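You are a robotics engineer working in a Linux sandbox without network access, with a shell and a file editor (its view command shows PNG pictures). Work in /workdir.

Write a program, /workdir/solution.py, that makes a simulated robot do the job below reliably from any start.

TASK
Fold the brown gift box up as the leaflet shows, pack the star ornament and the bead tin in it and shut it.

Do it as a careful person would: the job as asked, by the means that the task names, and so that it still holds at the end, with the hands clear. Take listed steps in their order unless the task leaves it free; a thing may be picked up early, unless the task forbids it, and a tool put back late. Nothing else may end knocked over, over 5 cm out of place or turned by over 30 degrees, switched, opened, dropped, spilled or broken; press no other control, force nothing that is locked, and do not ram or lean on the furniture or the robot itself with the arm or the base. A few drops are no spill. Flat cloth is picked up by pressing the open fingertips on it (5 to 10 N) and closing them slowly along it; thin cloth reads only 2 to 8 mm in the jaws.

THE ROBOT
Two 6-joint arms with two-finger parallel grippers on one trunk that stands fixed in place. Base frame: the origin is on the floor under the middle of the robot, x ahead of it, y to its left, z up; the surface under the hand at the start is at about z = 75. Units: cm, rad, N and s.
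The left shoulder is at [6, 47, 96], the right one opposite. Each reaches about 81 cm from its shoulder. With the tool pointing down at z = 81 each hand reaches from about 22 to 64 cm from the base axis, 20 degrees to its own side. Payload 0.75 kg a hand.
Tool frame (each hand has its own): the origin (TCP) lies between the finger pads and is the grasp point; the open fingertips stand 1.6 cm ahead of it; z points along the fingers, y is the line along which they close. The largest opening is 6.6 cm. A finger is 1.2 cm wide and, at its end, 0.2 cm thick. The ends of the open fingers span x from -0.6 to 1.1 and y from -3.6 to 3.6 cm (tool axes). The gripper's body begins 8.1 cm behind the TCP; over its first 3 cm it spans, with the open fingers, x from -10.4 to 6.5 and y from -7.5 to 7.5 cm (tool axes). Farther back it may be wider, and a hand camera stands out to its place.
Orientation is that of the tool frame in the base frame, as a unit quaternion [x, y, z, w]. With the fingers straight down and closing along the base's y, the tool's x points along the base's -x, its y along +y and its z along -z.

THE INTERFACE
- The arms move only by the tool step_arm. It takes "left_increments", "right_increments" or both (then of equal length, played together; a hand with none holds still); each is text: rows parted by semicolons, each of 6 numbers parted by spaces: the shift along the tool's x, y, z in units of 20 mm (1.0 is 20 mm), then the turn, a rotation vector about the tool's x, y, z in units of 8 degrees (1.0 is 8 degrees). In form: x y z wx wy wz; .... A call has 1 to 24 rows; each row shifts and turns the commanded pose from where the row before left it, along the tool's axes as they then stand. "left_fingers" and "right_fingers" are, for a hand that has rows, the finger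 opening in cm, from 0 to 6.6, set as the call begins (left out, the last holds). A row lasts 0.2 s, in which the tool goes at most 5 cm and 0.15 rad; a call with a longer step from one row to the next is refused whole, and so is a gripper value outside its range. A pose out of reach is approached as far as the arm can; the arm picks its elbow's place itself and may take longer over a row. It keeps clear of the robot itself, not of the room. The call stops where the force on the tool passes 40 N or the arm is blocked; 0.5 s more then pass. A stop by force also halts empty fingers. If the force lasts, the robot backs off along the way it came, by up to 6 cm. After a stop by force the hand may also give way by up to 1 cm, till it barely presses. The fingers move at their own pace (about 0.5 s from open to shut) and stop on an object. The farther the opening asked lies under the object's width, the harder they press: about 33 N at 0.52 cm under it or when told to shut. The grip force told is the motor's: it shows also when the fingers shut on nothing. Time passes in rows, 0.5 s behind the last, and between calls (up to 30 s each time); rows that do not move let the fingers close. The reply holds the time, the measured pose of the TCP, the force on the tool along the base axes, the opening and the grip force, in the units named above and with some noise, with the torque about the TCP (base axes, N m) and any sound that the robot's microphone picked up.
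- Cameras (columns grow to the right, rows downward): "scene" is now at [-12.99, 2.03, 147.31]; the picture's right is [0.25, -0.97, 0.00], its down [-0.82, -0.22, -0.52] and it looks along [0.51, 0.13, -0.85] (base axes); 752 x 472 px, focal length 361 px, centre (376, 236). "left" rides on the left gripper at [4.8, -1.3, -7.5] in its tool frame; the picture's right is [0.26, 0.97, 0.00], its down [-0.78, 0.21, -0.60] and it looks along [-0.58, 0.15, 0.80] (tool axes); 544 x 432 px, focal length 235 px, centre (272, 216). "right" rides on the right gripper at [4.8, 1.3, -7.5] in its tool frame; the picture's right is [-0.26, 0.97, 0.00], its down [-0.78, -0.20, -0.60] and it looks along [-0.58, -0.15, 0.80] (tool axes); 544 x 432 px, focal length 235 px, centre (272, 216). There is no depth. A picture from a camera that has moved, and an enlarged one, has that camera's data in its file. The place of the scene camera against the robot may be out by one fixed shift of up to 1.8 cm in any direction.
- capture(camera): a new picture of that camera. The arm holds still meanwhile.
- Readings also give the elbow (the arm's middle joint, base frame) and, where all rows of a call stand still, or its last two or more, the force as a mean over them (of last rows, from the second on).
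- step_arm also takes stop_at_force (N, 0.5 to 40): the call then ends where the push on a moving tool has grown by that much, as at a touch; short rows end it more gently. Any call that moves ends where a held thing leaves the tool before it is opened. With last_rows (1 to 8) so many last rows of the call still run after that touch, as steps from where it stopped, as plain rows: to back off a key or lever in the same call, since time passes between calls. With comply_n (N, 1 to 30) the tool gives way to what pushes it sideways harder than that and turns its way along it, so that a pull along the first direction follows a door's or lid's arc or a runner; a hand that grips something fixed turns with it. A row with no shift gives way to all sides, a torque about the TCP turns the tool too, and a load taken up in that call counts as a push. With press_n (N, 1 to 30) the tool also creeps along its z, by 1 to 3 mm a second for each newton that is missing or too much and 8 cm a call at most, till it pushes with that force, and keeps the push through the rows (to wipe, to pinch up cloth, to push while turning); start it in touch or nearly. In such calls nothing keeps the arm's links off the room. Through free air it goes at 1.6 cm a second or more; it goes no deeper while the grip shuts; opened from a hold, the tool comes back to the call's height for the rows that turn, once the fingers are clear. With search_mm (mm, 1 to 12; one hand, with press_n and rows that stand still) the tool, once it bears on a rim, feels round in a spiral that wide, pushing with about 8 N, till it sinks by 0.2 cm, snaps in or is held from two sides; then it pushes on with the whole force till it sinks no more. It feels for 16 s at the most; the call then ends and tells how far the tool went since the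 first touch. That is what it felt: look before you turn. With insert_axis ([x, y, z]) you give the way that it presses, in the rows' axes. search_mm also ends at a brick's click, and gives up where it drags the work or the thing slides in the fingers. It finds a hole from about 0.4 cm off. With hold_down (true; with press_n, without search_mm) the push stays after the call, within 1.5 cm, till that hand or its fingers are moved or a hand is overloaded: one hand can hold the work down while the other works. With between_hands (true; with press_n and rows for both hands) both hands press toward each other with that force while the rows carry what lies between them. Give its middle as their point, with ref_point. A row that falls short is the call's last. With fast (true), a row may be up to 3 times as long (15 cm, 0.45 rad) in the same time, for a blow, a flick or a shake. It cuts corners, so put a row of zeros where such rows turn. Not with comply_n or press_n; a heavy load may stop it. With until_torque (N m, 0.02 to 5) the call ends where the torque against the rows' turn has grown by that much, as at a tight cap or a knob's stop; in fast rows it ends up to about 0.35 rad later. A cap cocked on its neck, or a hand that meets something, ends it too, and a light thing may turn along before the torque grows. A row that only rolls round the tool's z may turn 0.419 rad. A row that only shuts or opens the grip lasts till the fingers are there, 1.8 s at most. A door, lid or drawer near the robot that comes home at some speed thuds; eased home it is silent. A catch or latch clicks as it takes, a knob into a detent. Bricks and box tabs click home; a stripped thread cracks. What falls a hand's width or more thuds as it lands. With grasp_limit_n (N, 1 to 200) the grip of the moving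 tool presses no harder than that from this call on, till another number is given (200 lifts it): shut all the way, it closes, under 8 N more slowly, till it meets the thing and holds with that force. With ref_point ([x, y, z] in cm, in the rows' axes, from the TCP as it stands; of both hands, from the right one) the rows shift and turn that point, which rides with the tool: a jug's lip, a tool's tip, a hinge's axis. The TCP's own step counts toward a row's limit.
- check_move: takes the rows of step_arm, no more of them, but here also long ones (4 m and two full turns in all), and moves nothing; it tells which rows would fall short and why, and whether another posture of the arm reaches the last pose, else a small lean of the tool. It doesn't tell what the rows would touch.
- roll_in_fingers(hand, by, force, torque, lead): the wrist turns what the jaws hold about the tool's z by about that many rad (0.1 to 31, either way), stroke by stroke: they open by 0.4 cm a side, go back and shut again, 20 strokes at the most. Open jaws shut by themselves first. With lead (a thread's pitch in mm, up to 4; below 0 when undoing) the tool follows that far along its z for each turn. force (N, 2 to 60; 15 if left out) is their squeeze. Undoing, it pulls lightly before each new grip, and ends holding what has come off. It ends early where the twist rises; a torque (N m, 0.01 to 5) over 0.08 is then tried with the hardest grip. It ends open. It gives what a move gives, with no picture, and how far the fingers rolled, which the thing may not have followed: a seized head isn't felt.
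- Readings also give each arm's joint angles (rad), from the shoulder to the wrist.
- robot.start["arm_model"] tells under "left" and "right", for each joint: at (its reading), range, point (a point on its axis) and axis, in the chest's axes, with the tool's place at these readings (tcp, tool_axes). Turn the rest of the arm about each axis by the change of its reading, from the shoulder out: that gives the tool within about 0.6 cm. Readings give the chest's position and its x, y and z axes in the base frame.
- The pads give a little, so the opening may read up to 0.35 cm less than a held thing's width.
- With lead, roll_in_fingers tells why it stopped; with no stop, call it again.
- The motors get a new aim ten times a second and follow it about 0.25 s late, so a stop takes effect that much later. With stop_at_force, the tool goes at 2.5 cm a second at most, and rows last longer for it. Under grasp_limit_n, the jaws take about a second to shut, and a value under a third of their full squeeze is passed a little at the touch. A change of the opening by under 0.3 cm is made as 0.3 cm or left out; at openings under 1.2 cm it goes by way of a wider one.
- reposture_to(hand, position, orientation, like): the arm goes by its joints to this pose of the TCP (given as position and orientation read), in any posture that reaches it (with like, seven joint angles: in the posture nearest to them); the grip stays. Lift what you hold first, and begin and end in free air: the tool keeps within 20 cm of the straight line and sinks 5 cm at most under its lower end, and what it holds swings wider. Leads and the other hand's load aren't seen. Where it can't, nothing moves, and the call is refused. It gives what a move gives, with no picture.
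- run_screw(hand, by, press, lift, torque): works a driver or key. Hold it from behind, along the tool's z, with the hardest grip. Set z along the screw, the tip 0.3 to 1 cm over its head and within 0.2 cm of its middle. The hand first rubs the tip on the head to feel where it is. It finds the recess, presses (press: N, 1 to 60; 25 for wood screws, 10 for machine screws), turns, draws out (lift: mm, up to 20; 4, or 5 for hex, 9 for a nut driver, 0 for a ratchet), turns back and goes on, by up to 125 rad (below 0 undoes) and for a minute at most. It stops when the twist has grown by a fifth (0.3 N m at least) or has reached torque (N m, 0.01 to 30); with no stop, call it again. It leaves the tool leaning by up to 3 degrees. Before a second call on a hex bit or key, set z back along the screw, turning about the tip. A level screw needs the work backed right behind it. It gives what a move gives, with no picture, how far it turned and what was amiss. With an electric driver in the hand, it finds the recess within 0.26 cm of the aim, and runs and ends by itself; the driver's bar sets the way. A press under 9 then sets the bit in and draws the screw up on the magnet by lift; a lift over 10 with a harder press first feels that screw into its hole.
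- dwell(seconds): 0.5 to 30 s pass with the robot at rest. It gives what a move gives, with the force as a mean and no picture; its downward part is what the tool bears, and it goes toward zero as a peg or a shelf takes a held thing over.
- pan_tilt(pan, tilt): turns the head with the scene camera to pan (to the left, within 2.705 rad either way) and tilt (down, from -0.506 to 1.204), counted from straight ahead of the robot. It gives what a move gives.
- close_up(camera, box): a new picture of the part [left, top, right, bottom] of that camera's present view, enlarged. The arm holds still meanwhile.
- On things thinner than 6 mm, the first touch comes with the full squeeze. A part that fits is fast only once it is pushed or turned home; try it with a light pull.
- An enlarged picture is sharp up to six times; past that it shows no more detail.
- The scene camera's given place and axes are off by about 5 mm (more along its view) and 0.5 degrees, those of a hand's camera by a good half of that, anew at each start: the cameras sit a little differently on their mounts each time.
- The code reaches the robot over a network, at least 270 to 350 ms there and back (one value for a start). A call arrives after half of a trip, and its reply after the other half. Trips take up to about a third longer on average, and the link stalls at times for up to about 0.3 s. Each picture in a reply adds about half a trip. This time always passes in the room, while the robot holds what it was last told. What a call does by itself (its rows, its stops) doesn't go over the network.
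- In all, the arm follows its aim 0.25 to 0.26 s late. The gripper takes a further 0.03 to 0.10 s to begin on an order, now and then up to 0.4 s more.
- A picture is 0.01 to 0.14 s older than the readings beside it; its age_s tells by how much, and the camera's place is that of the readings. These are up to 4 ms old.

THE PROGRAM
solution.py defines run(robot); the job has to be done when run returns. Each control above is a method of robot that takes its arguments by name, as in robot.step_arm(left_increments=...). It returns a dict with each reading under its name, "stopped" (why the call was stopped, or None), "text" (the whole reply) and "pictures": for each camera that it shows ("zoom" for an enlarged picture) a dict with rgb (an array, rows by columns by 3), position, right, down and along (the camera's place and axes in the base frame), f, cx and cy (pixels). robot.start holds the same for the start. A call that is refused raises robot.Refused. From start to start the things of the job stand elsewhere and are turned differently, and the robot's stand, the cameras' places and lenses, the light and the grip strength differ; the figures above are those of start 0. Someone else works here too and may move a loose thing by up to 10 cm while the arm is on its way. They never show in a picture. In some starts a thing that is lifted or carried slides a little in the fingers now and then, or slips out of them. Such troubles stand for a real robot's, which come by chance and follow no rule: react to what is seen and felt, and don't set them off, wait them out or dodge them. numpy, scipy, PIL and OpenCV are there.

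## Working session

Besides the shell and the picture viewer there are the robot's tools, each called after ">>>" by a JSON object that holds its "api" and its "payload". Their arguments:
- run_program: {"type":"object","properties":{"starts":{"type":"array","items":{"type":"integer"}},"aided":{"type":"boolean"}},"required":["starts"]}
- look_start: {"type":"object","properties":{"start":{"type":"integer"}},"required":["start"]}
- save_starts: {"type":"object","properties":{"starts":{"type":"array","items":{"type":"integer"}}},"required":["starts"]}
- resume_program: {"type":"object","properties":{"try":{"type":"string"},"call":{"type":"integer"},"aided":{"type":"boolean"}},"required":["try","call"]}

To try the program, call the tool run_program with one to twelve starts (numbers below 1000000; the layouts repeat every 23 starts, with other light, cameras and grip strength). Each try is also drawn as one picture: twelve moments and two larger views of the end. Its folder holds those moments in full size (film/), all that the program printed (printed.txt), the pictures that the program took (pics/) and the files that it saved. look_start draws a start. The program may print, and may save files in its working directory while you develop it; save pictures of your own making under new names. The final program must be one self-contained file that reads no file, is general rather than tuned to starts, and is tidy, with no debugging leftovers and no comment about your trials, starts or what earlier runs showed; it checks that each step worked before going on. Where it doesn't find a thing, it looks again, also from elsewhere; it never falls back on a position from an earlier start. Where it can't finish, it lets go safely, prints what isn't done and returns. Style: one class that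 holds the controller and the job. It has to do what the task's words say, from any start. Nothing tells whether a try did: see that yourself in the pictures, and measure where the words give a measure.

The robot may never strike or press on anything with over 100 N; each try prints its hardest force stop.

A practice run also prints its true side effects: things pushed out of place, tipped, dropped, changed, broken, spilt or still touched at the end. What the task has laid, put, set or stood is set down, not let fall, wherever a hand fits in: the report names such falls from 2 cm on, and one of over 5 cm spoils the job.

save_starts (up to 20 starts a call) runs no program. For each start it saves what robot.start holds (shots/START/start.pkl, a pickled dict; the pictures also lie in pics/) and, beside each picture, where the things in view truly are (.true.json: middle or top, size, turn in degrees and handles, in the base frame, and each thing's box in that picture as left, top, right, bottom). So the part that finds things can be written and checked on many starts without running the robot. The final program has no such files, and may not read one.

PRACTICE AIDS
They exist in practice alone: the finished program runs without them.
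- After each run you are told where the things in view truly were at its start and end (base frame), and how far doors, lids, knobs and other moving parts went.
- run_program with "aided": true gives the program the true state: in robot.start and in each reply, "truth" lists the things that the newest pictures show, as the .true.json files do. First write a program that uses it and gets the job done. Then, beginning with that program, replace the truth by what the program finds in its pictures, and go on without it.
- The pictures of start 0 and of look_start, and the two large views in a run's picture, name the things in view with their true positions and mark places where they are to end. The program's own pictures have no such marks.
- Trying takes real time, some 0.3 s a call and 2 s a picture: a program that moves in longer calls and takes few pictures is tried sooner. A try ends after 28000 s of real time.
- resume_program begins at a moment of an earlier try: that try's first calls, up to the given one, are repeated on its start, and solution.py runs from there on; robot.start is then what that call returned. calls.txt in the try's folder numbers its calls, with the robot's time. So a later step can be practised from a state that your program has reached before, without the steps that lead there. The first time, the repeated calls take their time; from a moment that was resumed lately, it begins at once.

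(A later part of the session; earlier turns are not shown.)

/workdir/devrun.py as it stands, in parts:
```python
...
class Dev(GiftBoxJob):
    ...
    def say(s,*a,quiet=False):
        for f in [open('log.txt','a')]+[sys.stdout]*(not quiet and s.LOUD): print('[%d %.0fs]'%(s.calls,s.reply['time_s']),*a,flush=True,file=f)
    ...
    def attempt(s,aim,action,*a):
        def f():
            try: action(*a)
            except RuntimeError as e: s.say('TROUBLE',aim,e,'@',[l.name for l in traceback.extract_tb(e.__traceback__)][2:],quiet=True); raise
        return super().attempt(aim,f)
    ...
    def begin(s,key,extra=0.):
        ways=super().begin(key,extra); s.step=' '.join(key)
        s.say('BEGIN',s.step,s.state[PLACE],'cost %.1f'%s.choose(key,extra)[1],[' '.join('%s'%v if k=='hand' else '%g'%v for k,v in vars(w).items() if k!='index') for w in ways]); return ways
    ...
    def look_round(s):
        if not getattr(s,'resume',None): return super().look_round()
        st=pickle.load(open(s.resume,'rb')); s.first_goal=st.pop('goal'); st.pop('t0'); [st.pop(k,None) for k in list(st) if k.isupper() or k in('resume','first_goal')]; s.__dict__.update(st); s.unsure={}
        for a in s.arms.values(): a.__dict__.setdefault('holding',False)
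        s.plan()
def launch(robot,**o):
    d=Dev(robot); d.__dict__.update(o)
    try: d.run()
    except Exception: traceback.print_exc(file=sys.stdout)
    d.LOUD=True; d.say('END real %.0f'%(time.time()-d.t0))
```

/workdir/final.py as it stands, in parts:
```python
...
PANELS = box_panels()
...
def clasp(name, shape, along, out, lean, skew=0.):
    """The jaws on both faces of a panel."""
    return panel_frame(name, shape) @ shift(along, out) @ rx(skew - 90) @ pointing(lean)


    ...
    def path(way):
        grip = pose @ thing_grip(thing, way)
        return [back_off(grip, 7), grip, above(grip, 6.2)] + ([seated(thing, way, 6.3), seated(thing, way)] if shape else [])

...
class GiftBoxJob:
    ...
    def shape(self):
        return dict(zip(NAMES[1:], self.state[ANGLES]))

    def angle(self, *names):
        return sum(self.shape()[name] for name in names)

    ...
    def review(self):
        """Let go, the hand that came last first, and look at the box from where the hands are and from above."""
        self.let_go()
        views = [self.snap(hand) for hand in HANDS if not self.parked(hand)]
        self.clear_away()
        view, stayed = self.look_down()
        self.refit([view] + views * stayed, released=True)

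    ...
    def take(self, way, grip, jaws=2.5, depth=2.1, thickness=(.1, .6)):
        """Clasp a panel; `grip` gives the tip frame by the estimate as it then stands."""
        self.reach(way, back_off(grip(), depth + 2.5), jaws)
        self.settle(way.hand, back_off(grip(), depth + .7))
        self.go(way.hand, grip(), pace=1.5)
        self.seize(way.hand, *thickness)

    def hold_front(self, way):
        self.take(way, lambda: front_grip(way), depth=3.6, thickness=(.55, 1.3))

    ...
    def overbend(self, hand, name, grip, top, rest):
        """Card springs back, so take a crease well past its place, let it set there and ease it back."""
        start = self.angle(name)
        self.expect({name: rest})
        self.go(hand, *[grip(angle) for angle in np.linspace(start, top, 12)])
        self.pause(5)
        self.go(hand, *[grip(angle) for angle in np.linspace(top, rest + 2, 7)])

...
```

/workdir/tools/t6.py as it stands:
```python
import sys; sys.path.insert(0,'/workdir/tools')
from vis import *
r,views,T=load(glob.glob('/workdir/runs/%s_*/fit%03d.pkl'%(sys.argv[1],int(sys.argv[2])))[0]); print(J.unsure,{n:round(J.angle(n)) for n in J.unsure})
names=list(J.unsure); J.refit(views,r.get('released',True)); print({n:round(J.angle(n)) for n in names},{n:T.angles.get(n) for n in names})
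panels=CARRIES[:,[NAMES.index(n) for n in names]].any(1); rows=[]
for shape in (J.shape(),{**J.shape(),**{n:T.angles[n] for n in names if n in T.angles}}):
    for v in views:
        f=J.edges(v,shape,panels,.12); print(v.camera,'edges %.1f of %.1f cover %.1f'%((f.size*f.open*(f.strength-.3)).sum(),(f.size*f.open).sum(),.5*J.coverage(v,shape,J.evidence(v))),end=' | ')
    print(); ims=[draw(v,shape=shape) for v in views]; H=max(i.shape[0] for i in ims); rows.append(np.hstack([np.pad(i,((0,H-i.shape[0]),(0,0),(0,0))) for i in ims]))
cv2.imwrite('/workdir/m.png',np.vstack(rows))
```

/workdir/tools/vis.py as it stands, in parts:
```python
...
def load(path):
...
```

```bash
cd /workdir && sed -n '/BEGIN shut/,$p' runs/064_start0/log.txt | head -32 | cut -c1-190; python tools/t6.py 064 66 >/dev/null; python - <<'EOF'
import cv2,pickle,numpy as np
ims=[]
for n in (65,66,70):
    r=pickle.load(open('/workdir/runs/064_start0/fit%03d.pkl'%n,'rb')); ims.append(cv2.imdecode(r['views'][0]['pic']['rgb'],1)[...,::-1])
    print([(t['name'][15:],t.get('now')) for t in r['views'][0]['truth'] if 'now' in t])
cv2.imwrite('/workdir/m.png',np.hstack(ims))
EOF
cat job7.py | head -70
```

```text
[563 1206s] BEGIN shut [35.9  2.8  1.2] cost 0.3 ['right 0 0', 'left 0 0 0', 'left 0 0']
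[566 1211s] fit 64 ls 0s true [35.9  2.8  2. ] perr [ 0.   0.  -0.7]  | 
[568 1215s]   move l op 0.00 tip [0.11 7.81 6.3 ] miss [ 0.1  0.1 -0. ] F [ 1 -1  1]
[569 1216s]   move l op 0.00 tip [0.07 7.95 5.37] miss [ 0.1  0.2 -0.2] F [ 1  1 15]
[572 1223s] fit 65 r 0s true [35.9  2.8  2. ] perr [-0.   0.1 -0.6]  | Lw=86(+3)
[574 1226s]   move l op 0.00 tip [0.11 7.9  5.35] miss [ 0.1  0.2 -0.2] F [ 1  0 14] r op 4.80 tip [ -0.11 -21.01   8.37] miss [-0.1 -0.1 -0.1] F [ 3  0 -2]
[575 1227s]   move l op 0.00 tip [0.11 7.9  5.35] miss [ 0.1  0.2 -0.2] F [ 0 -1 15] r op 4.80 tip [  0.06 -20.79   8.58] miss [0.1 0.2 0.1] F [-1  0  2]
[576 1228s]   move l op 0.00 tip [0.11 7.9  5.35] miss [ 0.1  0.2 -0.2] F [ 0  0 15] r op 4.80 tip [ -0.15 -20.96   8.43] miss [-0.1 -0.  -0.1] F [ 3  0 -3]
[578 1236s]   move l op 0.00 tip [0.37 8.12 5.31] miss [ 0.3  0.5 -0.2] F [ 0  4 16] r op 4.80 tip [ 0.81 -7.04  6.83] miss [ 0.8 -0.6  1. ] F [ -8 -13  13]
[579 1238s]   move l op 0.00 tip [0.37 8.12 5.31] miss [ 0.3  0.5 -0.2] F [ 0  3 16] r op 4.80 tip [ 0.84 -7.03  6.84] miss [ 0.8 -0.5  1. ] F [ -5 -10  12]
[580 1239s]   move l op 0.00 tip [ 0.11 11.46  8.54] miss [ 0.1  0.  -0. ] F [ 2 -2 -3] r op 4.84 tip [ 0.92 -6.92  6.84] miss [ 0.9 -0.4  1. ] F [-3 -5  9]
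[582 1243s] fit 66 l 0s true [36.6  3.3  5. ] perr [ 0.   0.1 -0.2]  | back=91(-4) lid=40(+20) Rb=97(-11) Lb=97(-10) Lw=86(+3)
[584 1246s]   move r op 4.84 tip [ 0.64 -6.61  6.76] miss [ 0.6 -0.1  1. ] F [-8 -6 13] l op 3.39 tip [ 0.43  6.02 12.69] miss [0.4 0.3 0. ] F [-1  4  1]
[585 1247s]   move r op 4.84 tip [ 0.68 -6.57  6.76] miss [ 0.7 -0.1  1. ] F [-5 -6 10] l op 3.39 tip [ 0.13  5.21 12.09] miss [ 0.1 -0.  -0. ] F [-2  4  1]
[586 1248s]   move r op 4.80 tip [ 0.7  -6.51  6.8 ] miss [ 0.7 -0.   1. ] F [-3 -7  8] l op 3.39 tip [-0.15  4.34 11.71] miss [-0.1 -0.3 -0. ] F [0 4 1]
[587 1250s]   move r op 4.80 tip [ 0.71 -6.47  6.79] miss [0.7 0.  1. ] F [-3 -5  7] l op 3.39 tip [-0.43  4.74 10.31] miss [-0.4 -0.2 -0.3] F [0 0 3]
[588 1251s]   move r op 4.80 tip [ 0.71 -6.45  6.78] miss [0.7 0.  1. ] F [-3 -5  7] l op 3.39 tip [-0.53  4.96  8.98] miss [-0.5 -0.4 -0.3] F [0 1 1]
[589 1253s]   move r op 4.80 tip [ 0.73 -6.43  6.78] miss [0.7 0.1 1. ] F [-2 -5  6] l op 3.39 tip [-0.71  5.11  7.96] miss [-0.7 -0.4 -0.2] F [1 1 2]
[590 1254s]   move r op 4.80 tip [ 0.74 -6.42  6.78] miss [0.7 0.1 1. ] F [-3 -5  7] l op 3.39 tip [-0.71  5.1   7.14] miss [-0.7 -0.5 -0.1] F [0 1 2]
[591 1255s]   move r op 4.80 tip [ 0.74 -6.4   6.78] miss [0.7 0.1 1. ] F [-2 -4  5] l op 3.39 tip [-0.78  5.22  6.32] miss [-0.8 -0.4 -0.2] F [-2  2  2]
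[592 1258s]   move r op 4.84 tip [ 1.06 -6.73  6.99] miss [ 1.1 -0.2  1.2] F [-2 -4 11] l op 3.39 tip [0.27 7.07 6.47] miss [ 0.3  0.8 -0.5] F [-3  9  3]
[593 1260s]   move r op 4.84 tip [ 1.11 -6.89  6.87] miss [ 1.1 -0.4  1.1] F [-2 -7 10] l op 3.39 tip [0.34 7.05 5.86] miss [ 0.3  0.7 -0. ] F [-3  7  8]
[594 1263s]   move r op 4.84 tip [ 1.14 -6.94  6.86] miss [ 1.1 -0.5  1.1] F [-2 -4 11] l op 3.43 tip [0.39 6.98 5.85] miss [0.4 0.5 0.9] F [-5 10 20]
[602 1275s] fit 67 s 1s true [37.5  6.1  3. ] perr [ 0.1 -0.  -0. ]  | lid=20(+1) flap=74(+2)
[602 1275s] GOAL shut the lid lack 111 real 325
[602 1275s] BEGIN shut [37.6  6.1  3. ] cost 0.2 ['right 0 0', 'left 0 0 0', 'left 0 0']
[605 1282s] fit 68 ls 0s true [37.5  6.1  3. ] perr [ 0.1 -0.1 -0. ]  | Lw=86(+5)
[607 1286s]   move l op 0.00 tip [0.14 7.91 6.32] miss [ 0.1  0.2 -0. ] F [ 3 -3 -2]
[608 1287s]   move l op 0.00 tip [-0.05  7.5   6.5 ] miss [-0.  -0.3  0.2] F [-1  0 -2]
[609 1288s]   move l op 0.00 tip [-0.03  7.88  6.24] miss [-0.   0.1 -0.1] F [ 1 -1  1]
[610 1290s]   move l op 0.00 tip [0.  8.1 5.2] miss [ 0.   0.4 -0.3] F [ 2  1 12]
[612 1295s] fit 69 r 0s true [37.5  6.1  3. ] perr [-0.1  0.1  0.3]  | Lw=86(+5)
[('wall top', 75.6), ('front wall', 89.7), ('inner wall', 103.4), ('lid', 13.3), ('lid flap', 65.4), ('right lid wing', 84.2), ('left lid wing', 85.6), ('left side', 88.6), ('right side', 90.5), ('back wall', 35.6), ('left back ear', 85.9)]
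[('lid flap', 65.2), ('back wall', 90.7), ('lid', 40.1), ('right back ear', 96.9), ('left back ear', 96.8), ('left lid wing', 85.6), ('right lid wing', 81.5), ('wall top', 75.5), ('right side', 90.0), ('left side', 88.6), ('inner wall', 103.5), ('front wall', 89.6)]
[('lid flap', 73.7), ('lid', 40.6), ('back wall', 90.8), ('right back ear', 99.4), ('left back ear', 99.3), ('left lid wing', 85.5), ('right lid wing', 77.0), ('wall top', 75.1), ('right side', 88.4), ('left side', 88.5), ('inner wall', 103.9), ('front wall', 89.6)]
from job6 import *
class P7(P6):
    def rec(s,tag,h):
        s.pic('scene'); s.absorb(); c=s.handpic(h); s.absorb(); b=s.truth.get('box',{}); a=s.ang
        if b: s.setbox()
        old=getattr(s,'shown',{}); s.shown=dict(a)
        print(tag,b.get('centre'),b.get('yaw'),b.get('tilt'),' '.join('%s=%.0f'%(k,a[k]) for k in BX.PANELS if k in a and abs(a[k]-old.get(k,0))>.7),'op',s.opening(h),'miss',s.B[0].T@s.miss(h))
        s.n=getattr(s,'n',0)+1; k=s.place(c); cv2.imwrite('r%02d.png'%s.n,c['rgb'][...,::-1])
        pickle.dump(dict(cam={a:k[a] for a in ('position','right','down','along','f','cx','cy','hand','q')},op=s.opening(h),ang=dict(s.ang),B=s.B,truth=s.truth,tag=tag,x=s.x.copy(),mount=s.mount[h]),open('r%02d.pkl'%s.n,'wb'))
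    def ear3(s,name,top,h='right'):
        h,f,_=s.earplan(name,top,r=3.6,depth=1.8,hands=[h]); sa=89
        s.travel(h,f(s.ang[name],-3),f=2.5,z=86); s.locate(h); e0=s.ang[name]
        s.settle(h,f(e0,-.7)); s.go(h,f(e0),step=1.5); s.grip(h,0,3,grasp_limit_n=200); B=s.B
        s.go(h,*[f(e,sa=sa) for e in np.linspace(e0,top,12)]); s.r.dwell(seconds=4); s.rec('top',h); s.B=B
        s.go(h,*[f(e,sa=sa) for e in np.linspace(top,92,6)]); s.go(h,f(91,sa=sa),f(91,sa=sa),f(91,-3,sa=sa),f=2.5,free=True); s.rec('rest',h)
    def backup(s,tilt=25,h='right',o='left',r=1.8,lag=-7):
        A,a=s.B; q,Q=s.goal(o); e=s.W([0,8.3,0])
        def tilted(t): T=rot(A[:,0],-t); return (T@A,T@(a-e)+e),(T@(q-e)+e,T@Q)
        path=[(tilt*(1-k),47*k-2,8*min(1,3*k),lag*min(1,4*k)) for k in np.linspace(0,1,25)]; more=[(0,b,8,lag) for b in np.linspace(45,91,24)]; lid=[(0,85,22,0),(0,72,45,0),(0,66,55,0)]; end=(0,52,28,0)
        def make(g,phi,x):
            def f(t,b,l,fl,r=r):
                s.B=tilted(t)[0]; w=s.on('flap',dict(back=b,lid=l,flap=fl),(x,-28.5-r),(np.sin(np.radians(phi)),np.cos(np.radians(phi))),g); s.B=A,a; return w
            return f,[f(*path[0],7)]+[f(*k) for k in path[::6]+more[::6]+lid],abs(phi)/20+abs(x)/5
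        f=s.choose('backup',h,((1,-1),range(-30,31,10),(-3,0,3)),make,balls(o,(q,Q)))
        s.travel(h,f(*path[0],9),f=6.4,z=98); s.fixed=True
        s.go(o,*[tilted(t)[1] for t in np.linspace(0,tilt,6)],turn=4)
        s.go(h,f(*path[0],5.5),f(*path[0]),step=1.5); s.grip(h,0,3,grasp_limit_n=200); s.rec('held',h); assert s.opening(h)>.1
        for P in (path[:9],path[8:17],path[16:]): s.move({h:[f(*k) for k in P],o:[tilted(k[0])[1] for k in P]},step=9,turn=20); s.rec('down',h)
        for P in (more[:12],more[12:]): s.go(h,*[f(*k) for k in P],step=2.5); s.rec('up',h)
        s.r.dwell(seconds=3); s.rec('top',h)
        s.go(h,*[f(*k) for k in lid],step=2.5); s.r.dwell(seconds=3); s.rec('lid',h); s.go(h,f(*end),step=2.5); s.go(h,f(*end),f(*end),f(*end,8),f=3.5,free=True); s.fixed=False; s.rec('rest',h)
    def wing(s,name,top=158,h='right',r=3.4,depth=1.5):
        gx=1 if name[-1]=='L' else -1; B=s.B; keep=dict(s.ang)
        def make(g,psi):
            z=(-gx*np.sin(np.radians(psi)),np.cos(np.radians(psi)))
            f=lambda w,d=depth:s.on(name,{name:w},(gx*(7.18+r)+z[0]*(d-depth),-26.45+depth+z[1]*(d-depth)),z,g)
            c=clearance(balls(h,f(top))[:13],BX.frames(s.B,s.ang),(name,'flap'))
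            return f,[f(0,-3)]+[f(w) for w in np.linspace(0,top,7)]+[f(90,-3)],psi/30+3*max(0,.3-c)
        f=s.choose(name,h,((1,-1),(0,8,16,24,32)),make,balls(other(h),s.goal(other(h))))
        s.travel(h,f(s.ang[name],-3),f=3,z=100); s.locate(h); e0=s.ang[name]
        s.settle(h,f(e0,-.7)); s.go(h,f(e0),step=1.5); s.grip(h,0,3,grasp_limit_n=200)
        P=[f(e) for e in np.linspace(e0,top,12)]; Q=[f(e) for e in np.linspace(top,92,6)]; E=[f(90),f(90),f(90,-3)]
        s.go(h,*P); s.r.dwell(seconds=4); s.rec('top',h)
        s.go(h,*Q); s.go(h,*E,f=2.5,free=True); s.rec('rest',h)
    def flap(s,top=120,h='right',r=1.8):
        b0,l0,f0=s.ang['back'],s.ang['lid'],s.ang['flap']
        path=[(b0,l0,f0),(b0,l0,30),(b0-2,l0-3,60),(36,3,90),(33,0,top)]; back=[(36,4,95),(b0,l0,72)]
        def make(g,phi,x):
            f=lambda b,l,a,r=r:s.on('flap',dict(back=b,lid=l,flap=a),(x,-28.5-r),(np.sin(np.radians(phi)),np.cos(np.radians(phi))),g)
            return f,[f(*path[0],7)]+[f(*k) for k in path+back]+[f(*back[-1],6)],abs(phi)/30+abs(x)/8
        f=s.choose('flap',h,((1,-1),range(-50,51,10),(-4,-2,0,2,4)),make,balls(other(h),s.goal(other(h))))
        s.travel(h,f(*path[0],7),f=3,z=100); s.locate(h)
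        s.settle(h,f(*path[0],5)); s.go(h,f(*path[0]),step=1.5); s.grip(h,0,3,grasp_limit_n=200); s.rec('held',h)
        s.go(h,*[f(*k) for k in path],step=2); s.r.dwell(seconds=3); s.rec('top',h)
        s.go(h,*[f(*k) for k in back],step=2); s.go(h,f(*back[-1]),f(*back[-1]),f(*back[-1],6),f=3,free=True); s.rec('rest',h)
    def pt(s,name,P,**a): R,t=BX.frames((np.eye(3),np.zeros(3)),{**s.ang,**a})[name]; return R@P+t,R
    def lefttool(s):
        def make(g,yaw,turn):
            def f(P,e=40,F=(0,0,0)): return s.at(P,rot(UP,turn)@rot([1,0,0],e-90)@frame(-UP,rot(UP,yaw)@[0,g,0]),TIP,F)
            return f,[f([0,7.7,5.6]),f([0,12,12]),f([0,6,10],35),f([0,5.5,5.5],55)],abs(turn)/20+(yaw==90)*.5
        return s.choose('tuck','left',((1,-1),(0,90),(-30,-15,0,15,30)),make)
    def close(s,h='right',o='left'):
        L=s.lefttool(); s.lift(o,6,f=2.5); s.travel(o,L([0,10,9]),f=0,z=86); s.locate(o); s.settle(o,L([0,7.75,6.3])); s.go(o,L([0,7.75,5.55]),L([0,7.75,5.5],F=(0,0,-16)),step=1); s.rec('holder',o)
        b0,l0=s.ang['back'],s.ang['lid']; sl=b0+l0
        path=[(b0,l0,11,sl-32,0),(62,12,8.5,25,1.5),(78,16,6,27,2.5),(90,18,4.6,27,4),(91,28,4.3,27,6),(91,40,4.1,None,6),(91,50,4,None,5),(91,60,4,None,4)]
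        def make(g,phi):
            def f(b,l,d,e,F,off=0,w=4.8,Fy=0):
                P,R=s.pt('lid',[0,-13.26-d,-off],back=b,lid=l)
                if e is None: e=np.degrees(np.arcsin((P[1]+8.35)/w))
                return s.at(P,rot([1,0,0],90-e)@rot([0,1,0],phi)@frame(-UP,[0,g,0]),TIP+[0,g*w/2,0],F*R[:,2]+[0,Fy,0])
```

View /workdir/m.png

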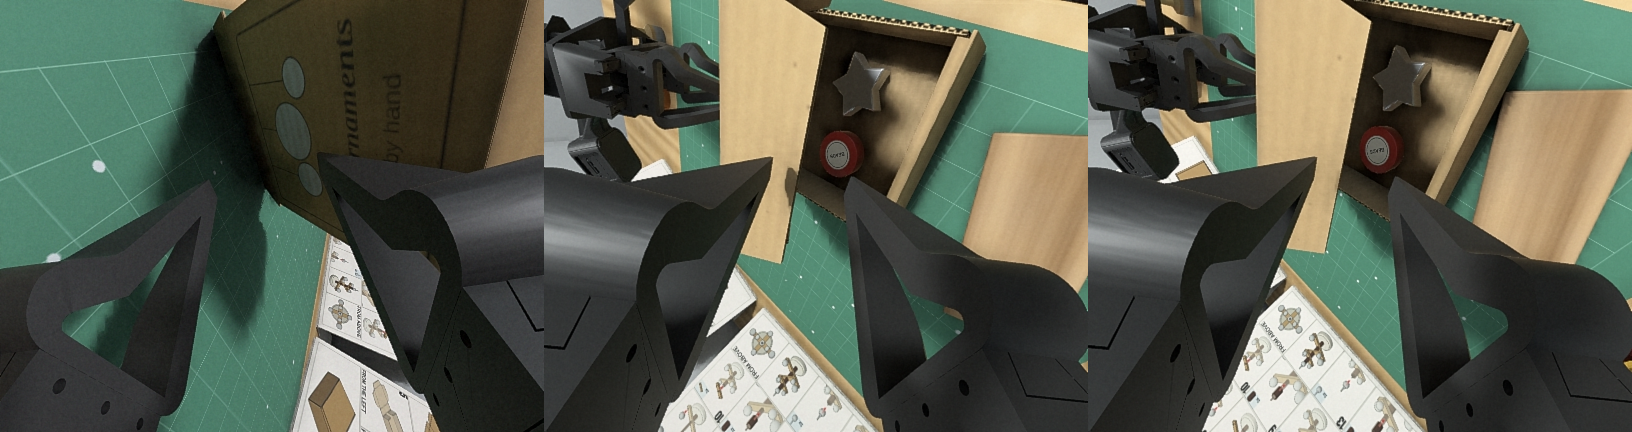

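```bash
cd /workdir && grep -h "^top\|^rest" runs/053_start0/printed.txt runs/054_start0/printed.txt | cut -c1-200; cat > solution.py <<'EOF'
import sys; sys.path.insert(0,'/workdir')
from devrun import *
import devrun
class X(Dev):
    def goals(s): return super().goals()
    def run(s):
        s.look_round(); s.LOUD=False; s.DETAIL=('wing',)
        for name,variants in (('right wing',[(0,11.7,3.4,168),(16,11.7,3.5,156),(16,11.7,3.5,168)]),('left wing',[(0,12.0,3.8,156),(24,11.5,3.2,156),(24,11.5,3.2,168)])):
            for lean,x,r,top in variants:
                def op():
                    way,holder=s.begin(('wing',name)); s.hold_front(holder); end=PANELS[name].end
                    g=lambda a:clasp(name,{**s.shape(),name:a},x*end,r,end*(90-lean))
                    s.say('VARIANT',name,lean,x,r,top)
                    s.take(way,lambda:g(s.angle(name)),3,1.6); s.overbend(way.hand,name,g,top,88)
                s.attempt('x',op); s.review()
def run(robot):
    devrun.Dev=X
    launch(robot,REPAIR=True,resume='/workdir/runs/064_start0/ck414.pkl')
EOF
```

```text
top [37.1, -3.2, 75.2] -170.0 0 front=90 top=88 inner=93 sideL=89 fearL=90 bearL=79 sideR=89 fearR=90 bearR=136 op 0.2 miss [ 0. -0.  0.]
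rest [37.1, -3.2, 75.2] -170.0 0 bearR=85 op 2.5 miss [-0.16 -0.15 -0.59]
top [38.0, -2.0, 75.2] -178.0 1 back=-1 bearL=144 op 0.2 miss [-0.53  0.36 -0.05]
rest [37.5, -2.9, 75.2] -171.0 0 bearL=85 op 2.5 miss [ 0.02  0.06 -0.07]
top [37.2, -3.3, 75.4] -171.0 2 back=88 lid=8 op 0.2 miss [-0.2  -0.63  0.07]
rest [37.1, -3.4, 75.1] -170.0 0 back=40 lid=15 flap=1 bearL=86 bearR=85 op 3.47 miss [-0.37 -0.66  0.26]
top [37.3, -3.2, 75.2] -171.0 0 back=42 lid=8 flap=-21 wingR=146 op 0.39 miss [-0.38  0.09 -0.08]
rest [37.3, -3.3, 75.1] -171.0 0 back=41 lid=11 flap=-9 wingR=86 op 2.5 miss [-0.19 -0.1  -0.04]
top [37.1, -3.5, 75.3] -171.0 1 lid=7 flap=-18 wingL=151 op 0.27 miss [ 0.01 -0.5   0.09]
rest [37.1, -3.5, 75.2] -170.0 0 lid=10 flap=-9 wingL=89 op 2.5 miss [-0.18 -0.21  0.28]
top [37.3, -3.4, 75.2] -170.0 0 back=24 lid=13 flap=114 op 0.2 miss [0.46 0.6  0.25]
rest [37.3, -3.4, 75.1] -170.0 0 flap=65 op 2.96 miss [ 0.28  0.05 -0.08]
```

>>> {"api": "resume_program", "payload": {"try": "064_start0", "call": 414, "aided": true}}

```text
start 0: the program ran to its end; ended at 1296 s after 172 calls; force stops 0; side effects: none; picture: runs/065_start0/film.png
truly, at the start (base frame, cm): brown gift box middle [42.7, -3.7, 75.1], turned 168.0 degrees; star ornament middle [35.1, 19.8, 76.4], turned -58.0 degrees; brown gift box inside top [42.7, -3.9, 75.3], turned 168.0 degrees; bead tin middle [43.7, 23.2, 76.4], turned -68.0 degrees; brown gift box right back ear middle [30.6, -12.1, 75.1], turned to 0.0 degrees (shut 90.0, open 0.0); ornament board middle [39.5, 21.5, 75.3], turned -68.0 degrees; brown gift box right side middle [32.7, -1.6, 75.1], turned to -0.0 degrees (shut 90.0, open 0.0); brown gift box right front ear middle [35.0, 8.9, 75.1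], turned to -0.0 degrees (shut 90.0, open 0.0); brown gift box back wall middle [40.5, -14.2, 75.1], turned to -0.0 degrees (shut 90.0, open 0.0); brown gift box inner wall middle [46.1, 12.4, 75.1], turned to 0.0 degrees (shut 90.0, open 0.0); brown gift box right lid wing middle [29.4, -22.6, 75.1], turned to 0.0 degrees (shut 90.0, open 0.0); brown gift box wall top middle [45.5, 9.6, 75.1], turned to -0.0 degrees (shut 90.0, open 0.0); brown gift box front wall middle [44.9, 6.8, 75.1], turned to -0.0 degrees (shut 90.0, open 0.0); folded yellow t-shirt middle [40.0, 41.5, 78.1], turned -89.0 degrees; brown gift box lid middle [38.4, -24.2, 75.1], turned to 0.0 degrees (shut 90.0, open 0.0); folded red t-shirt middle [41.0, 41.9, 76.0], turned -91.0 degrees
truly, at the end (base frame, cm): brown gift box middle [35.4, 2.1, 75.1], turned 180.0 degrees; star ornament middle [35.1, 19.7, 76.4], turned -58.0 degrees; brown gift box inside top [35.4, 1.9, 75.3], turned 180.0 degrees; bead tin middle [43.7, 23.2, 76.4], turned -68.0 degrees; brown gift box lid flap middle [35.3, -20.6, 92.2], turned to 1.3 degrees (shut 90.0, open 0.0); paint dabber middle [39.0, -39.5, 78.9], turned 90.0 degrees; folded yellow t-shirt middle [40.0, 41.5, 78.1], turned -89.0 degrees; folded red t-shirt middle [41.0, 41.9, 76.0], turned -91.0 degrees; brown gift box right lid wing middle [28.1, -13.4, 85.8], turned to 89.9 degrees (shut 90.0, open 0.0); brown gift box lid middle [35.3, -14.8, 84.4], turned to 16.2 degrees (shut 90.0, open 0.0); orange beaker middle [49.0, -41.0, 77.3], turned 90.0 degrees; ornament board middle [39.5, 21.5, 75.3], turned -68.0 degrees; brown gift box left lid wing middle [42.5, -13.4, 85.8], turned to 91.0 degrees (shut 90.0, open 0.0); brown gift box wall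 top middle [35.4, 9.9, 80.4], turned to 71.2 degrees (shut 90.0, open 0.0); brown gift box right front ear middle [30.6, 9.9, 77.8], turned to 89.6 degrees (shut 90.0, open 0.0); brown gift box front wall middle [35.4, 10.2, 77.7], turned to 89.8 degrees (shut 90.0, open 0.0)
truly, parts that move: brown gift box right back ear turns from 90 (shut) to 0 (open) degrees: 0 at the start, 0 to 93.8 on the way, 86.3 at the end; brown gift box right side turns from 90 (shut) to 0 (open) degrees: -0 at the start, -0 to 92 on the way, 88.4 at the end; brown gift box right front ear turns from 90 (shut) to 0 (open) degrees: -0 at the start, -0 to 90.2 on the way, 89.6 at the end; brown gift box back wall turns from 90 (shut) to 0 (open) degrees: -0 at the start, -1.2 to 90 on the way, 37 at the end; brown gift box inner wall turns from 90 (shut) to 0 (open) degrees: 0 at the start, 0 to 138.9 on the way, 107.6 at the end; brown gift box right lid wing turns from 90 (shut) to 0 (open) degrees: 0 at the start, 0 to 151.4 on the way, 89.9 at the end; brown gift box wall top turns from 90 (shut) to 0 (open) degrees: -0 at the start, -0 to 87.4 on the way, 71.2 at the end; brown gift box front wall turns from 90 (shut) to 0 (open) degrees: -0 at the start, -0 to 90.7 on the way, 89.8 at the end
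Trying to x: the right arm cannot reach that far.
[586 1296s] END real 229
```

```bash
cd /workdir && grep "VARIANT\|peek\|slr\|TROUBLE\|TEXT" runs/065_start0/log.txt | cut -c1-250
```

```text
[421 969s] VARIANT right wing 0 11.7 3.4 168
[431 992s] peek 24 held [36.9 -1.4  5. ] 0 lid=6 flap=-21 Rw=147 | l op 0.86 tip [0.8  8.35 2.17] miss [0.6 0.4 0.2] F [2 1 5] r op 0.66 tip [ -4.43 -17.72  13.62] miss [-0.6  0.2  0. ] F [-2 -3  4]
[439 1010s] fit 51 slr 0s true [37.  -1.5  6. ] perr [-0.  -0.1 -0.4]  | flap=-11(+10) Rw=86(-1) REPAIRED
[448 1025s] VARIANT right wing 16 11.7 3.5 156
[458 1045s] peek 25 held [37.  -1.3  6. ] 0 flap=-20 Rw=150 | l op 0.82 tip [-0.04  7.87  2.1 ] miss [0.  0.2 0.1] F [0 1 5] r op 0.27 tip [ -4.12 -17.8   13.57] miss [-0.1  0.1 -0.2] F [-4 -4  2]
[466 1064s] fit 54 slr 0s true [37.1 -1.3  6. ] perr [ 0.   0.  -0.4]  | Rw=89(-1)
[475 1078s] VARIANT right wing 16 11.7 3.5 168
[486 1102s] peek 26 held [37.  -1.1  5. ] 0 flap=-19 Rw=151 | l op 0.86 tip [0.05 7.76 2.2 ] miss [0.  0.1 0.2] F [0 2 6] r op 0.51 tip [ -4.11 -18.66  12.91] miss [-0.4 -0.  -0.2] F [-2 -3  3]
[494 1120s] fit 57 slr 0s true [37.2 -1.1  6. ] perr [ 0.   0.  -0.3]  | Rw=90(-1)
[518 1161s] VARIANT left wing 0 12.0 3.8 156
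[530 1187s] peek 27 held [35.3  2.   0. ] 1 lid=8 flap=-24 Lw=148 | l op 0.82 tip [-0.16  7.53  2.05] miss [-0.2 -0.2  0. ] F [0 0 4] r op 0.27 tip [  3.83 -18.75  13.99] miss [ 0.1 -0.3  0.3] F [ 4  2 -3]
[538 1206s] fit 62 slr 0s true [35.3  2.   0. ] perr [ 0.1 -0.   0.1]  | Lw=87(+1)
[547 1220s] VARIANT left wing 24 11.5 3.2 156
[556 1239s] peek 28 held [35.3  2.   0. ] 0 lid=10 flap=-32 Lw=152 | l op 0.82 tip [0.01 7.78 2.01] miss [ 0.  -0.1  0. ] F [-1  0  5] r op 0.20 tip [  4.17 -18.41  13.19] miss [-0.1 -0.2 -0.1] F [2 3 1]
[564 1258s] fit 65 slr 0s true [35.5  2.2  0. ] perr [ 0.  -0.1 -0.3]  | inner=107(+3) flap=1(-4) Rw=90(-3) Lw=91(+3)
[573 1271s] VARIANT left wing 24 11.5 3.2 168
[579 1282s] TROUBLE x the right arm cannot reach that far @ ['overbend', 'go', 'interpolate']
[586 1296s] fit 68 slr 0s true [35.4  2.1  0. ] perr [ 0.1 -0.1 -0.5]  | inner=108(+4) Lw=91(+2)
```

```bash
cd /workdir; ls; wc -l src/*.py devrun.py tools/*.py; ls runs | tail -12
```

```text
__pycache__
arm.py
box.py
dev.py
devrun.py
final.py
job.py
job2.py
job3.py
job4.py
job5.py
job6.py
job7.py
kin.py
lib.py
lib2.py
m.png
m2.png
old
pics
prim.py
probe.py
runs
shots
solution.py
src
start0
tools
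vk.py
   292 src/a_geometry.py
   106 src/b2_pictures.py
   321 src/b_stages.py
   272 src/c_control.py
   257 src/d_vision.py
   124 src/e_planner.py
   429 src/f_job.py
   109 devrun.py
     4 tools/build.py
    63 tools/dry.py
    19 tools/geo.py
    16 tools/lay.py
    15 tools/mk.py
    32 tools/mock.py
    11 tools/mont.py
     9 tools/ov.py
    15 tools/rect.py
    18 tools/t1.py
    15 tools/t2.py
    23 tools/t3.py
    24 tools/t4.py
    14 tools/t5.py
    10 tools/t6.py
    40 tools/tips.py
    15 tools/top.py
    37 tools/vis.py
  2290 total
054_start0
055_start0
056_start0
057_start0
058_start0
059_start0
060_start0
061_start0
062_start0
063_start0
064_start0
065_start0
```

```bash
cd /workdir; cat src/a_geometry.py
```

```text
"""Fold the gift box, pack the star ornament and the bead tin in it, and shut it.

Lengths are in cm, forces in N, joint angles in rad, all other angles in degrees.
Poses are 4x4 matrices. The box frame lies on the mat under the middle of the base,
its y toward the front wall. A tip frame lies between the ends of the fingers and has
the tool's axes, give or take a half turn. All paths are tip frames in the box frame.
"""
import re
from functools import partial
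from types import SimpleNamespace as Record

import cv2
import numpy as np
from scipy.spatial.distance import cdist
from scipy.spatial.transform import Rotation

# ---------------------------------------------------------------------------- poses and margins

BARRED = 20  # the cost of what cannot be done


def shift(x=0., y=0., z=0.):
    offset = np.stack(np.broadcast_arrays(x, y, z), -1)
    pose = np.tile(np.eye(4), offset.shape[:-1] + (1, 1))
    pose[..., :3, 3] = offset
    return pose


def sin(degrees):
    return np.sin(np.radians(degrees))


def cos(degrees):
    return np.cos(np.radians(degrees))


def turn(axis, degrees):
    i, j = (axis + 1) % 3, (axis + 2) % 3
    pose = np.tile(np.eye(4), np.shape(degrees) + (1, 1))
    pose[..., i, i] = pose[..., j, j] = cos(degrees)
    pose[..., j, i], pose[..., i, j] = sin(degrees), -sin(degrees)
    return pose


def rx(degrees):
    return turn(0, degrees)


def ry(degrees):
    return turn(1, degrees)


def rz(degrees):
    return turn(2, degrees)


def twist(offset, rotation_vector):
    pose = shift(*offset)
    pose[:3, :3] = Rotation.from_rotvec(rotation_vector).as_matrix()
    return pose


def rotation_between(a, b):
    return Rotation.from_matrix(a[:3, :3].T @ b[:3, :3]).as_rotvec()


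def blend(a, b, part):
    pose = a @ twist((0, 0, 0), part * rotation_between(a, b))
    pose[:3, 3] += part * (b[:3, 3] - a[:3, 3])
    return pose


def inverse(pose):
    return np.linalg.inv(pose)


def apply(pose, points):
    return np.asarray(points, float) @ np.swapaxes(pose[..., :3, :3], -1, -2) + pose[..., None, :3, 3]


def unit(vectors):
    return vectors / (np.linalg.norm(vectors, axis=-1, keepdims=True) + 1e-9)


def grid(*axes):
    return np.stack([axis.ravel() for axis in np.meshgrid(*axes, indexing='ij')], -1).astype(float)


def lying(places, height):
    """The poses of things that lie at (x, y, yaw)."""
    return shift(places[..., 0], places[..., 1], height) @ rz(places[..., 2])


def place_of(pose):
    return np.array([pose[0, 3], pose[1, 3], np.degrees(np.arctan2(pose[1, 0], pose[0, 0]))])


def block(low, high, pose=np.eye(4)):
    return inverse(pose), np.array(low, float), np.array(high, float)


def clearance(centres, radii, blocks):
    """The least gap between a set of balls (the last axis but one) and any of the blocks."""
    points, gap = centres.reshape(-1, 3).T, np.full(centres.size // 3, 99.)
    for frame, low, high in blocks:
        beyond = np.abs(frame[:3, :3] @ points + (frame[:3, 3] - (low + high) / 2)[:, None]) - (high - low)[:, None] / 2
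        gap = np.minimum(gap, np.linalg.norm(np.maximum(beyond, 0), axis=0) + np.minimum(beyond.max(0), 0))
    return (gap.reshape(centres.shape[:-1]) - radii).min(-1)


def shortfall(value, wanted):
    """A cost that rises as a margin sinks below what is wanted, and jumps where it is gone."""
    return 3 * np.clip(1 - value / wanted, 0, 1) ** 2 + np.where(value < 0, BARRED - 10 * value / wanted, 0)


# ---------------------------------------------------------------------------- the robot

HANDS = ('left', 'right')
SHOULDER = {'left': np.array([6., 47., 96.]), 'right': np.array([6., -47., 96.])}
UPPER_ARM, FOREARM, HAND_LENGTH, CRANK = 30.585, 30., 19.98, .1958
JOINT_RANGE = np.array([(-3.05, 3.05), (-1.81, 1.22), (.2, 3.1), (-3.05, 3.05), (.24, 2.199), (-3.05, 3.05)])
JOINT_STIFFNESS = np.array([95, 230, 180, 55, 80, 20]) * 100.  # N cm per rad
WIDE = 6.6
DOWN = ry(180)
TIP_TO_TOOL = shift(-.38, 0, -1.6)
TIP_HALF_WIDTH = .53
PARKED = {'left': shift(26, 42, 104) @ DOWN, 'right': shift(26, -42, 104) @ DOWN}
# Balls (x, y, z, radius) in the tool frame that enclose the gripper's body and a shut finger.
BODY = np.array([(0, y, -9.6, 2) for y in (-6, -3, 0, 3, 6)]
                + [(4.8, 0, -7.7, 2), (-4, 0, -10.5, 2.6), (-8, 0, -10.5, 2.6),
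                   (0, 0, -13, 3), (0, 0, -16.5, 3.3), (0, 0, -20, 3.5)])
FINGER = np.array([(.3, .7, -6, 1.6), (.3, .5, -3.5, 1.1), (.35, .3, -1.2, .8), (.38, .1, 1, .6)])
FOREARM_RADIUS = 3.8
ARM_GUARD = 1.5  # the robot lets the balls of two arms come no nearer


def forward(hand, joints):
    """The frames of the six joints, then that of the tool."""
    q = np.moveaxis(np.degrees(joints), -1, 0)
    crank = np.degrees(CRANK)
    links = (shift(*SHOULDER[hand]) @ rz(q[0]), ry(q[1] + crank), shift(z=UPPER_ARM) @ ry(q[2] - crank),
             shift(z=FOREARM) @ rz(q[3]), ry(q[4]), rz(q[5]), shift(z=HAND_LENGTH))
    frames = [links[0]]
    for link in links[1:]:
        frames.append(frames[-1] @ link)
    return frames


def joint_axes(hand, joints):
    frames = forward(hand, joints)
    axes = [frame[:3, axis] for frame, axis in zip(frames, (2, 1, 1, 2, 1, 2))]
    return np.array([frame[:3, 3] for frame in frames[:6]]), np.array(axes)


def backward(hand, tool):
    """The joint angles for a tool pose, and by how much the arm could still stretch."""
    wrist = tool[..., :3, 3] - HAND_LENGTH * tool[..., :3, 2] - SHOULDER[hand]
    span = np.linalg.norm(wrist, axis=-1)
    slack = UPPER_ARM + FOREARM - span
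    span = np.clip(span, 1, UPPER_ARM + FOREARM - 1e-6)
    slope = np.arctan2(np.hypot(wrist[..., 0], wrist[..., 1]), wrist[..., 2])
    upper = slope - np.arccos((UPPER_ARM ** 2 + span ** 2 - FOREARM ** 2) / (2 * UPPER_ARM * span))
    fore = slope + np.arccos((FOREARM ** 2 + span ** 2 - UPPER_ARM ** 2) / (2 * FOREARM * span))
    waist = np.arctan2(wrist[..., 1], wrist[..., 0])
    x, y, z = np.moveaxis(tool[..., :3, :3], (-2, -1), (0, 1))
    x, y = np.cos(waist) * x + np.sin(waist) * y, np.cos(waist) * y - np.sin(waist) * x
    x, z = np.cos(fore) * x - np.sin(fore) * z, np.sin(fore) * x + np.cos(fore) * z
    return np.stack([waist, upper - CRANK, fore - upper + CRANK, np.arctan2(y[2], x[2]),
                     np.arccos(np.clip(z[2], -1, 1)), np.arctan2(z[1], -z[0])], -1), slack


def joint_margin(joints):
    """How far the joints are from their stops and the wrist from being straight; the elbow counts as slack."""
    margins = np.minimum(joints - JOINT_RANGE[:, 0], JOINT_RANGE[:, 1] - joints)
    return np.min([margins[..., joint] for joint in (0, 1, 3, 4, 5)], 0)


def increments(poses):
    """The rows of step_arm that lead from each pose to the next."""
    rows = (np.r_[(inverse(a) @ b)[:3, 3] / 2, np.degrees(rotation_between(a, b)) / 8] for a, b in zip(poses, poses[1:]))
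    return ';'.join(' '.join(f'{number:.5f}' for number in row) for row in rows)


def hand_balls(opening):
    finger = FINGER + (0, opening / 2, 0, 0)
    return np.vstack([BODY, np.stack([finger, finger * (1, -1, 1, 1)], 1).reshape(-1, 4)])


def arm_balls(hand, tool, opening):
    """The centres and radii of balls that enclose a hand and its forearm."""
    balls = hand_balls(opening)
    elbow, wrist = (frame[..., None, :3, 3] for frame in forward(hand, backward(hand, tool)[0])[2:4])
    forearm = wrist + (elbow - wrist) * np.linspace(.2, 1, 5)[:, None]
    return np.concatenate([forearm, apply(tool, balls[:, :3])], -2), np.r_[[FOREARM_RADIUS] * 5, balls[:, 3]]


def arm_gaps(mine, theirs):
    """The least gap between each of one arm's paths and each of the other's, both given as balls."""
    (centres, radii), (others, other_radii) = mine, theirs
    gaps = []
    for path in centres:
        distances = cdist(path.reshape(-1, 3), others.reshape(-1, 3)).reshape(path.shape[:2] + others.shape[:3])
        gaps.append(((distances.min(0) - radii[:, None, None, None]).min(0) - other_radii).min((1, 2)))
    return np.array(gaps)


# ---------------------------------------------------------------------------- the box

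MAT_HEIGHT, CARD = 75., .3
SIDES = {'right': -1, 'left': 1}


def box_panels():
    """Each panel has its hinge on its own x axis and runs out along y; `end` is the way of x toward its free end."""
    panels = {}

    def add(name, parent, heading, distance, outline, end=0):
        outline = np.array(outline, float)
        outline = outline * (end, 1) if end else np.vstack([outline, outline[::-1] * (-1, 1)])
        panels[name] = Record(parent=parent, hinge=rz(heading) @ shift(y=distance), end=end,
                              outline=outline[::end or 1], length=outline[:, 1].max(),
                              chain=(panels[parent].chain if parent else ()) + (name,))

    add('base', None, 0, 0, [(7.65, -8.15), (7.65, 8.15)])
    add('front', 'base', 0, 8.15, [(7.65, 0), (7.8, .45), (7.8, 5.11)])
    add('top', 'front', 0, 5.11, [(7.35, 0), (7.35, .68)])
    add('inner', 'top', 0, .68, [(7.35, 0), (7.1, 4.88), (5.85, 4.88), (5.7, 5.18), (2.55, 5.18), (2.4, 4.88)])
    add('back', 'base', 180, 8.15, [(7.65, 0), (7.65, 5.11)])
    add('lid', 'back', 0, 5.11, [(7.25, 0), (7.25, 15.24)])
    add('flap', 'lid', 0, 15.24, [(6.8, 0), (5.6, 4.17)])
    for side, sign in SIDES.items():
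        add(f'{side} side', 'base', -90 * sign, 7.65, [(7.83, 0), (7.83, 5.12)])
        add(f'{side} front ear', f'{side} side', 90 * sign, 7.82,
            [(.28, 0), (4.9, 0), (4.9, 4.08), (3.85, 6.01), (.28, 6.01)], sign)
        add(f'{side} back ear', f'{side} side', -90 * sign, 7.82,
            [(.28, 0), (4.9, 0), (4.9, 3.78), (3.9, 5.7), (.28, 5.7)], -sign)
        add(f'{side} wing', 'lid', 90 * sign, 7.18,
            [(.54, 0), (14.54, 0), (12.81, 4.44), (5.19, 4.44), (3.24, 3.37), (1.69, 2.17), (.7, 1.02)], sign)
    return panels


PANELS = box_panels()
NAMES = list(PANELS)
# OUTLINES holds the corners of all panels; CARRIES[i, j] tells whether crease j moves panel i.
OUTLINES = np.array([np.pad(p.outline, ((0, 12 - len(p.outline)), (0, 0)), 'edge') for p in PANELS.values()])
CARRIES = np.array([[name in panel.chain for name in NAMES] for panel in PANELS.values()])


def panel_frame(name, shape):
    """The frame of a panel in the box frame; `shape` holds the angles of the creases."""
    frame = shift(z=CARD / 2)
    for link in PANELS[name].chain[1:]:
        frame = frame @ PANELS[link].hinge @ rx(shape.get(link, 0.))
    return frame


def panel_frames(shape):
    frames = {'base': shift(z=CARD / 2)}
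    for name in NAMES[1:]:
        frames[name] = frames[PANELS[name].parent] @ PANELS[name].hinge @ rx(shape.get(name, 0.))
    return np.array(list(frames.values()))


def panel_blocks(shape, pose=np.eye(4), but=()):
    return [block((*panel.outline.min(0), -CARD / 2), (*panel.outline.max(0), CARD / 2), pose @ frame)
            for (name, panel), frame in zip(PANELS.items(), panel_frames(shape)) if name not in but]


def outline_pieces(length=1.5):
    """The outlines of all panels, cut into short straight pieces."""
    pieces = []
    for index, (name, panel) in enumerate(PANELS.items()):
        hinges = [inverse(child.hinge) for child in PANELS.values() if child.parent == name]
        hinges += [np.eye(4)] if panel.parent else []
        for start, end in zip(panel.outline, np.roll(panel.outline, -1, 0)):
            size = np.linalg.norm(end - start)
            count = round(size / length) or int(size > .6)
            for k in range(count):
                centre = np.r_[start + (end - start) * (k + .5) / count, 0]
                crease = any(abs(apply(hinge, [centre])[0, 1]) < .1 for hinge in hinges)
                pieces.append((index, centre, np.r_[end - start, 0] / size, size / count, crease))
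    panel, centre, along, size, crease = map(np.array, zip(*pieces))
    return Record(panel=panel, centre=centre, along=along, outward=np.cross(along, (0, 0, 1)), size=size, crease=crease)


PIECES = outline_pieces()


def rim_points(shape, inset=0.):
    """Points along the outlines of the panels, in the box frame."""
    points = PIECES.centre - inset * PIECES.outward
    return apply(panel_frames(shape)[PIECES.panel], points[:, None])[:, 0]
```

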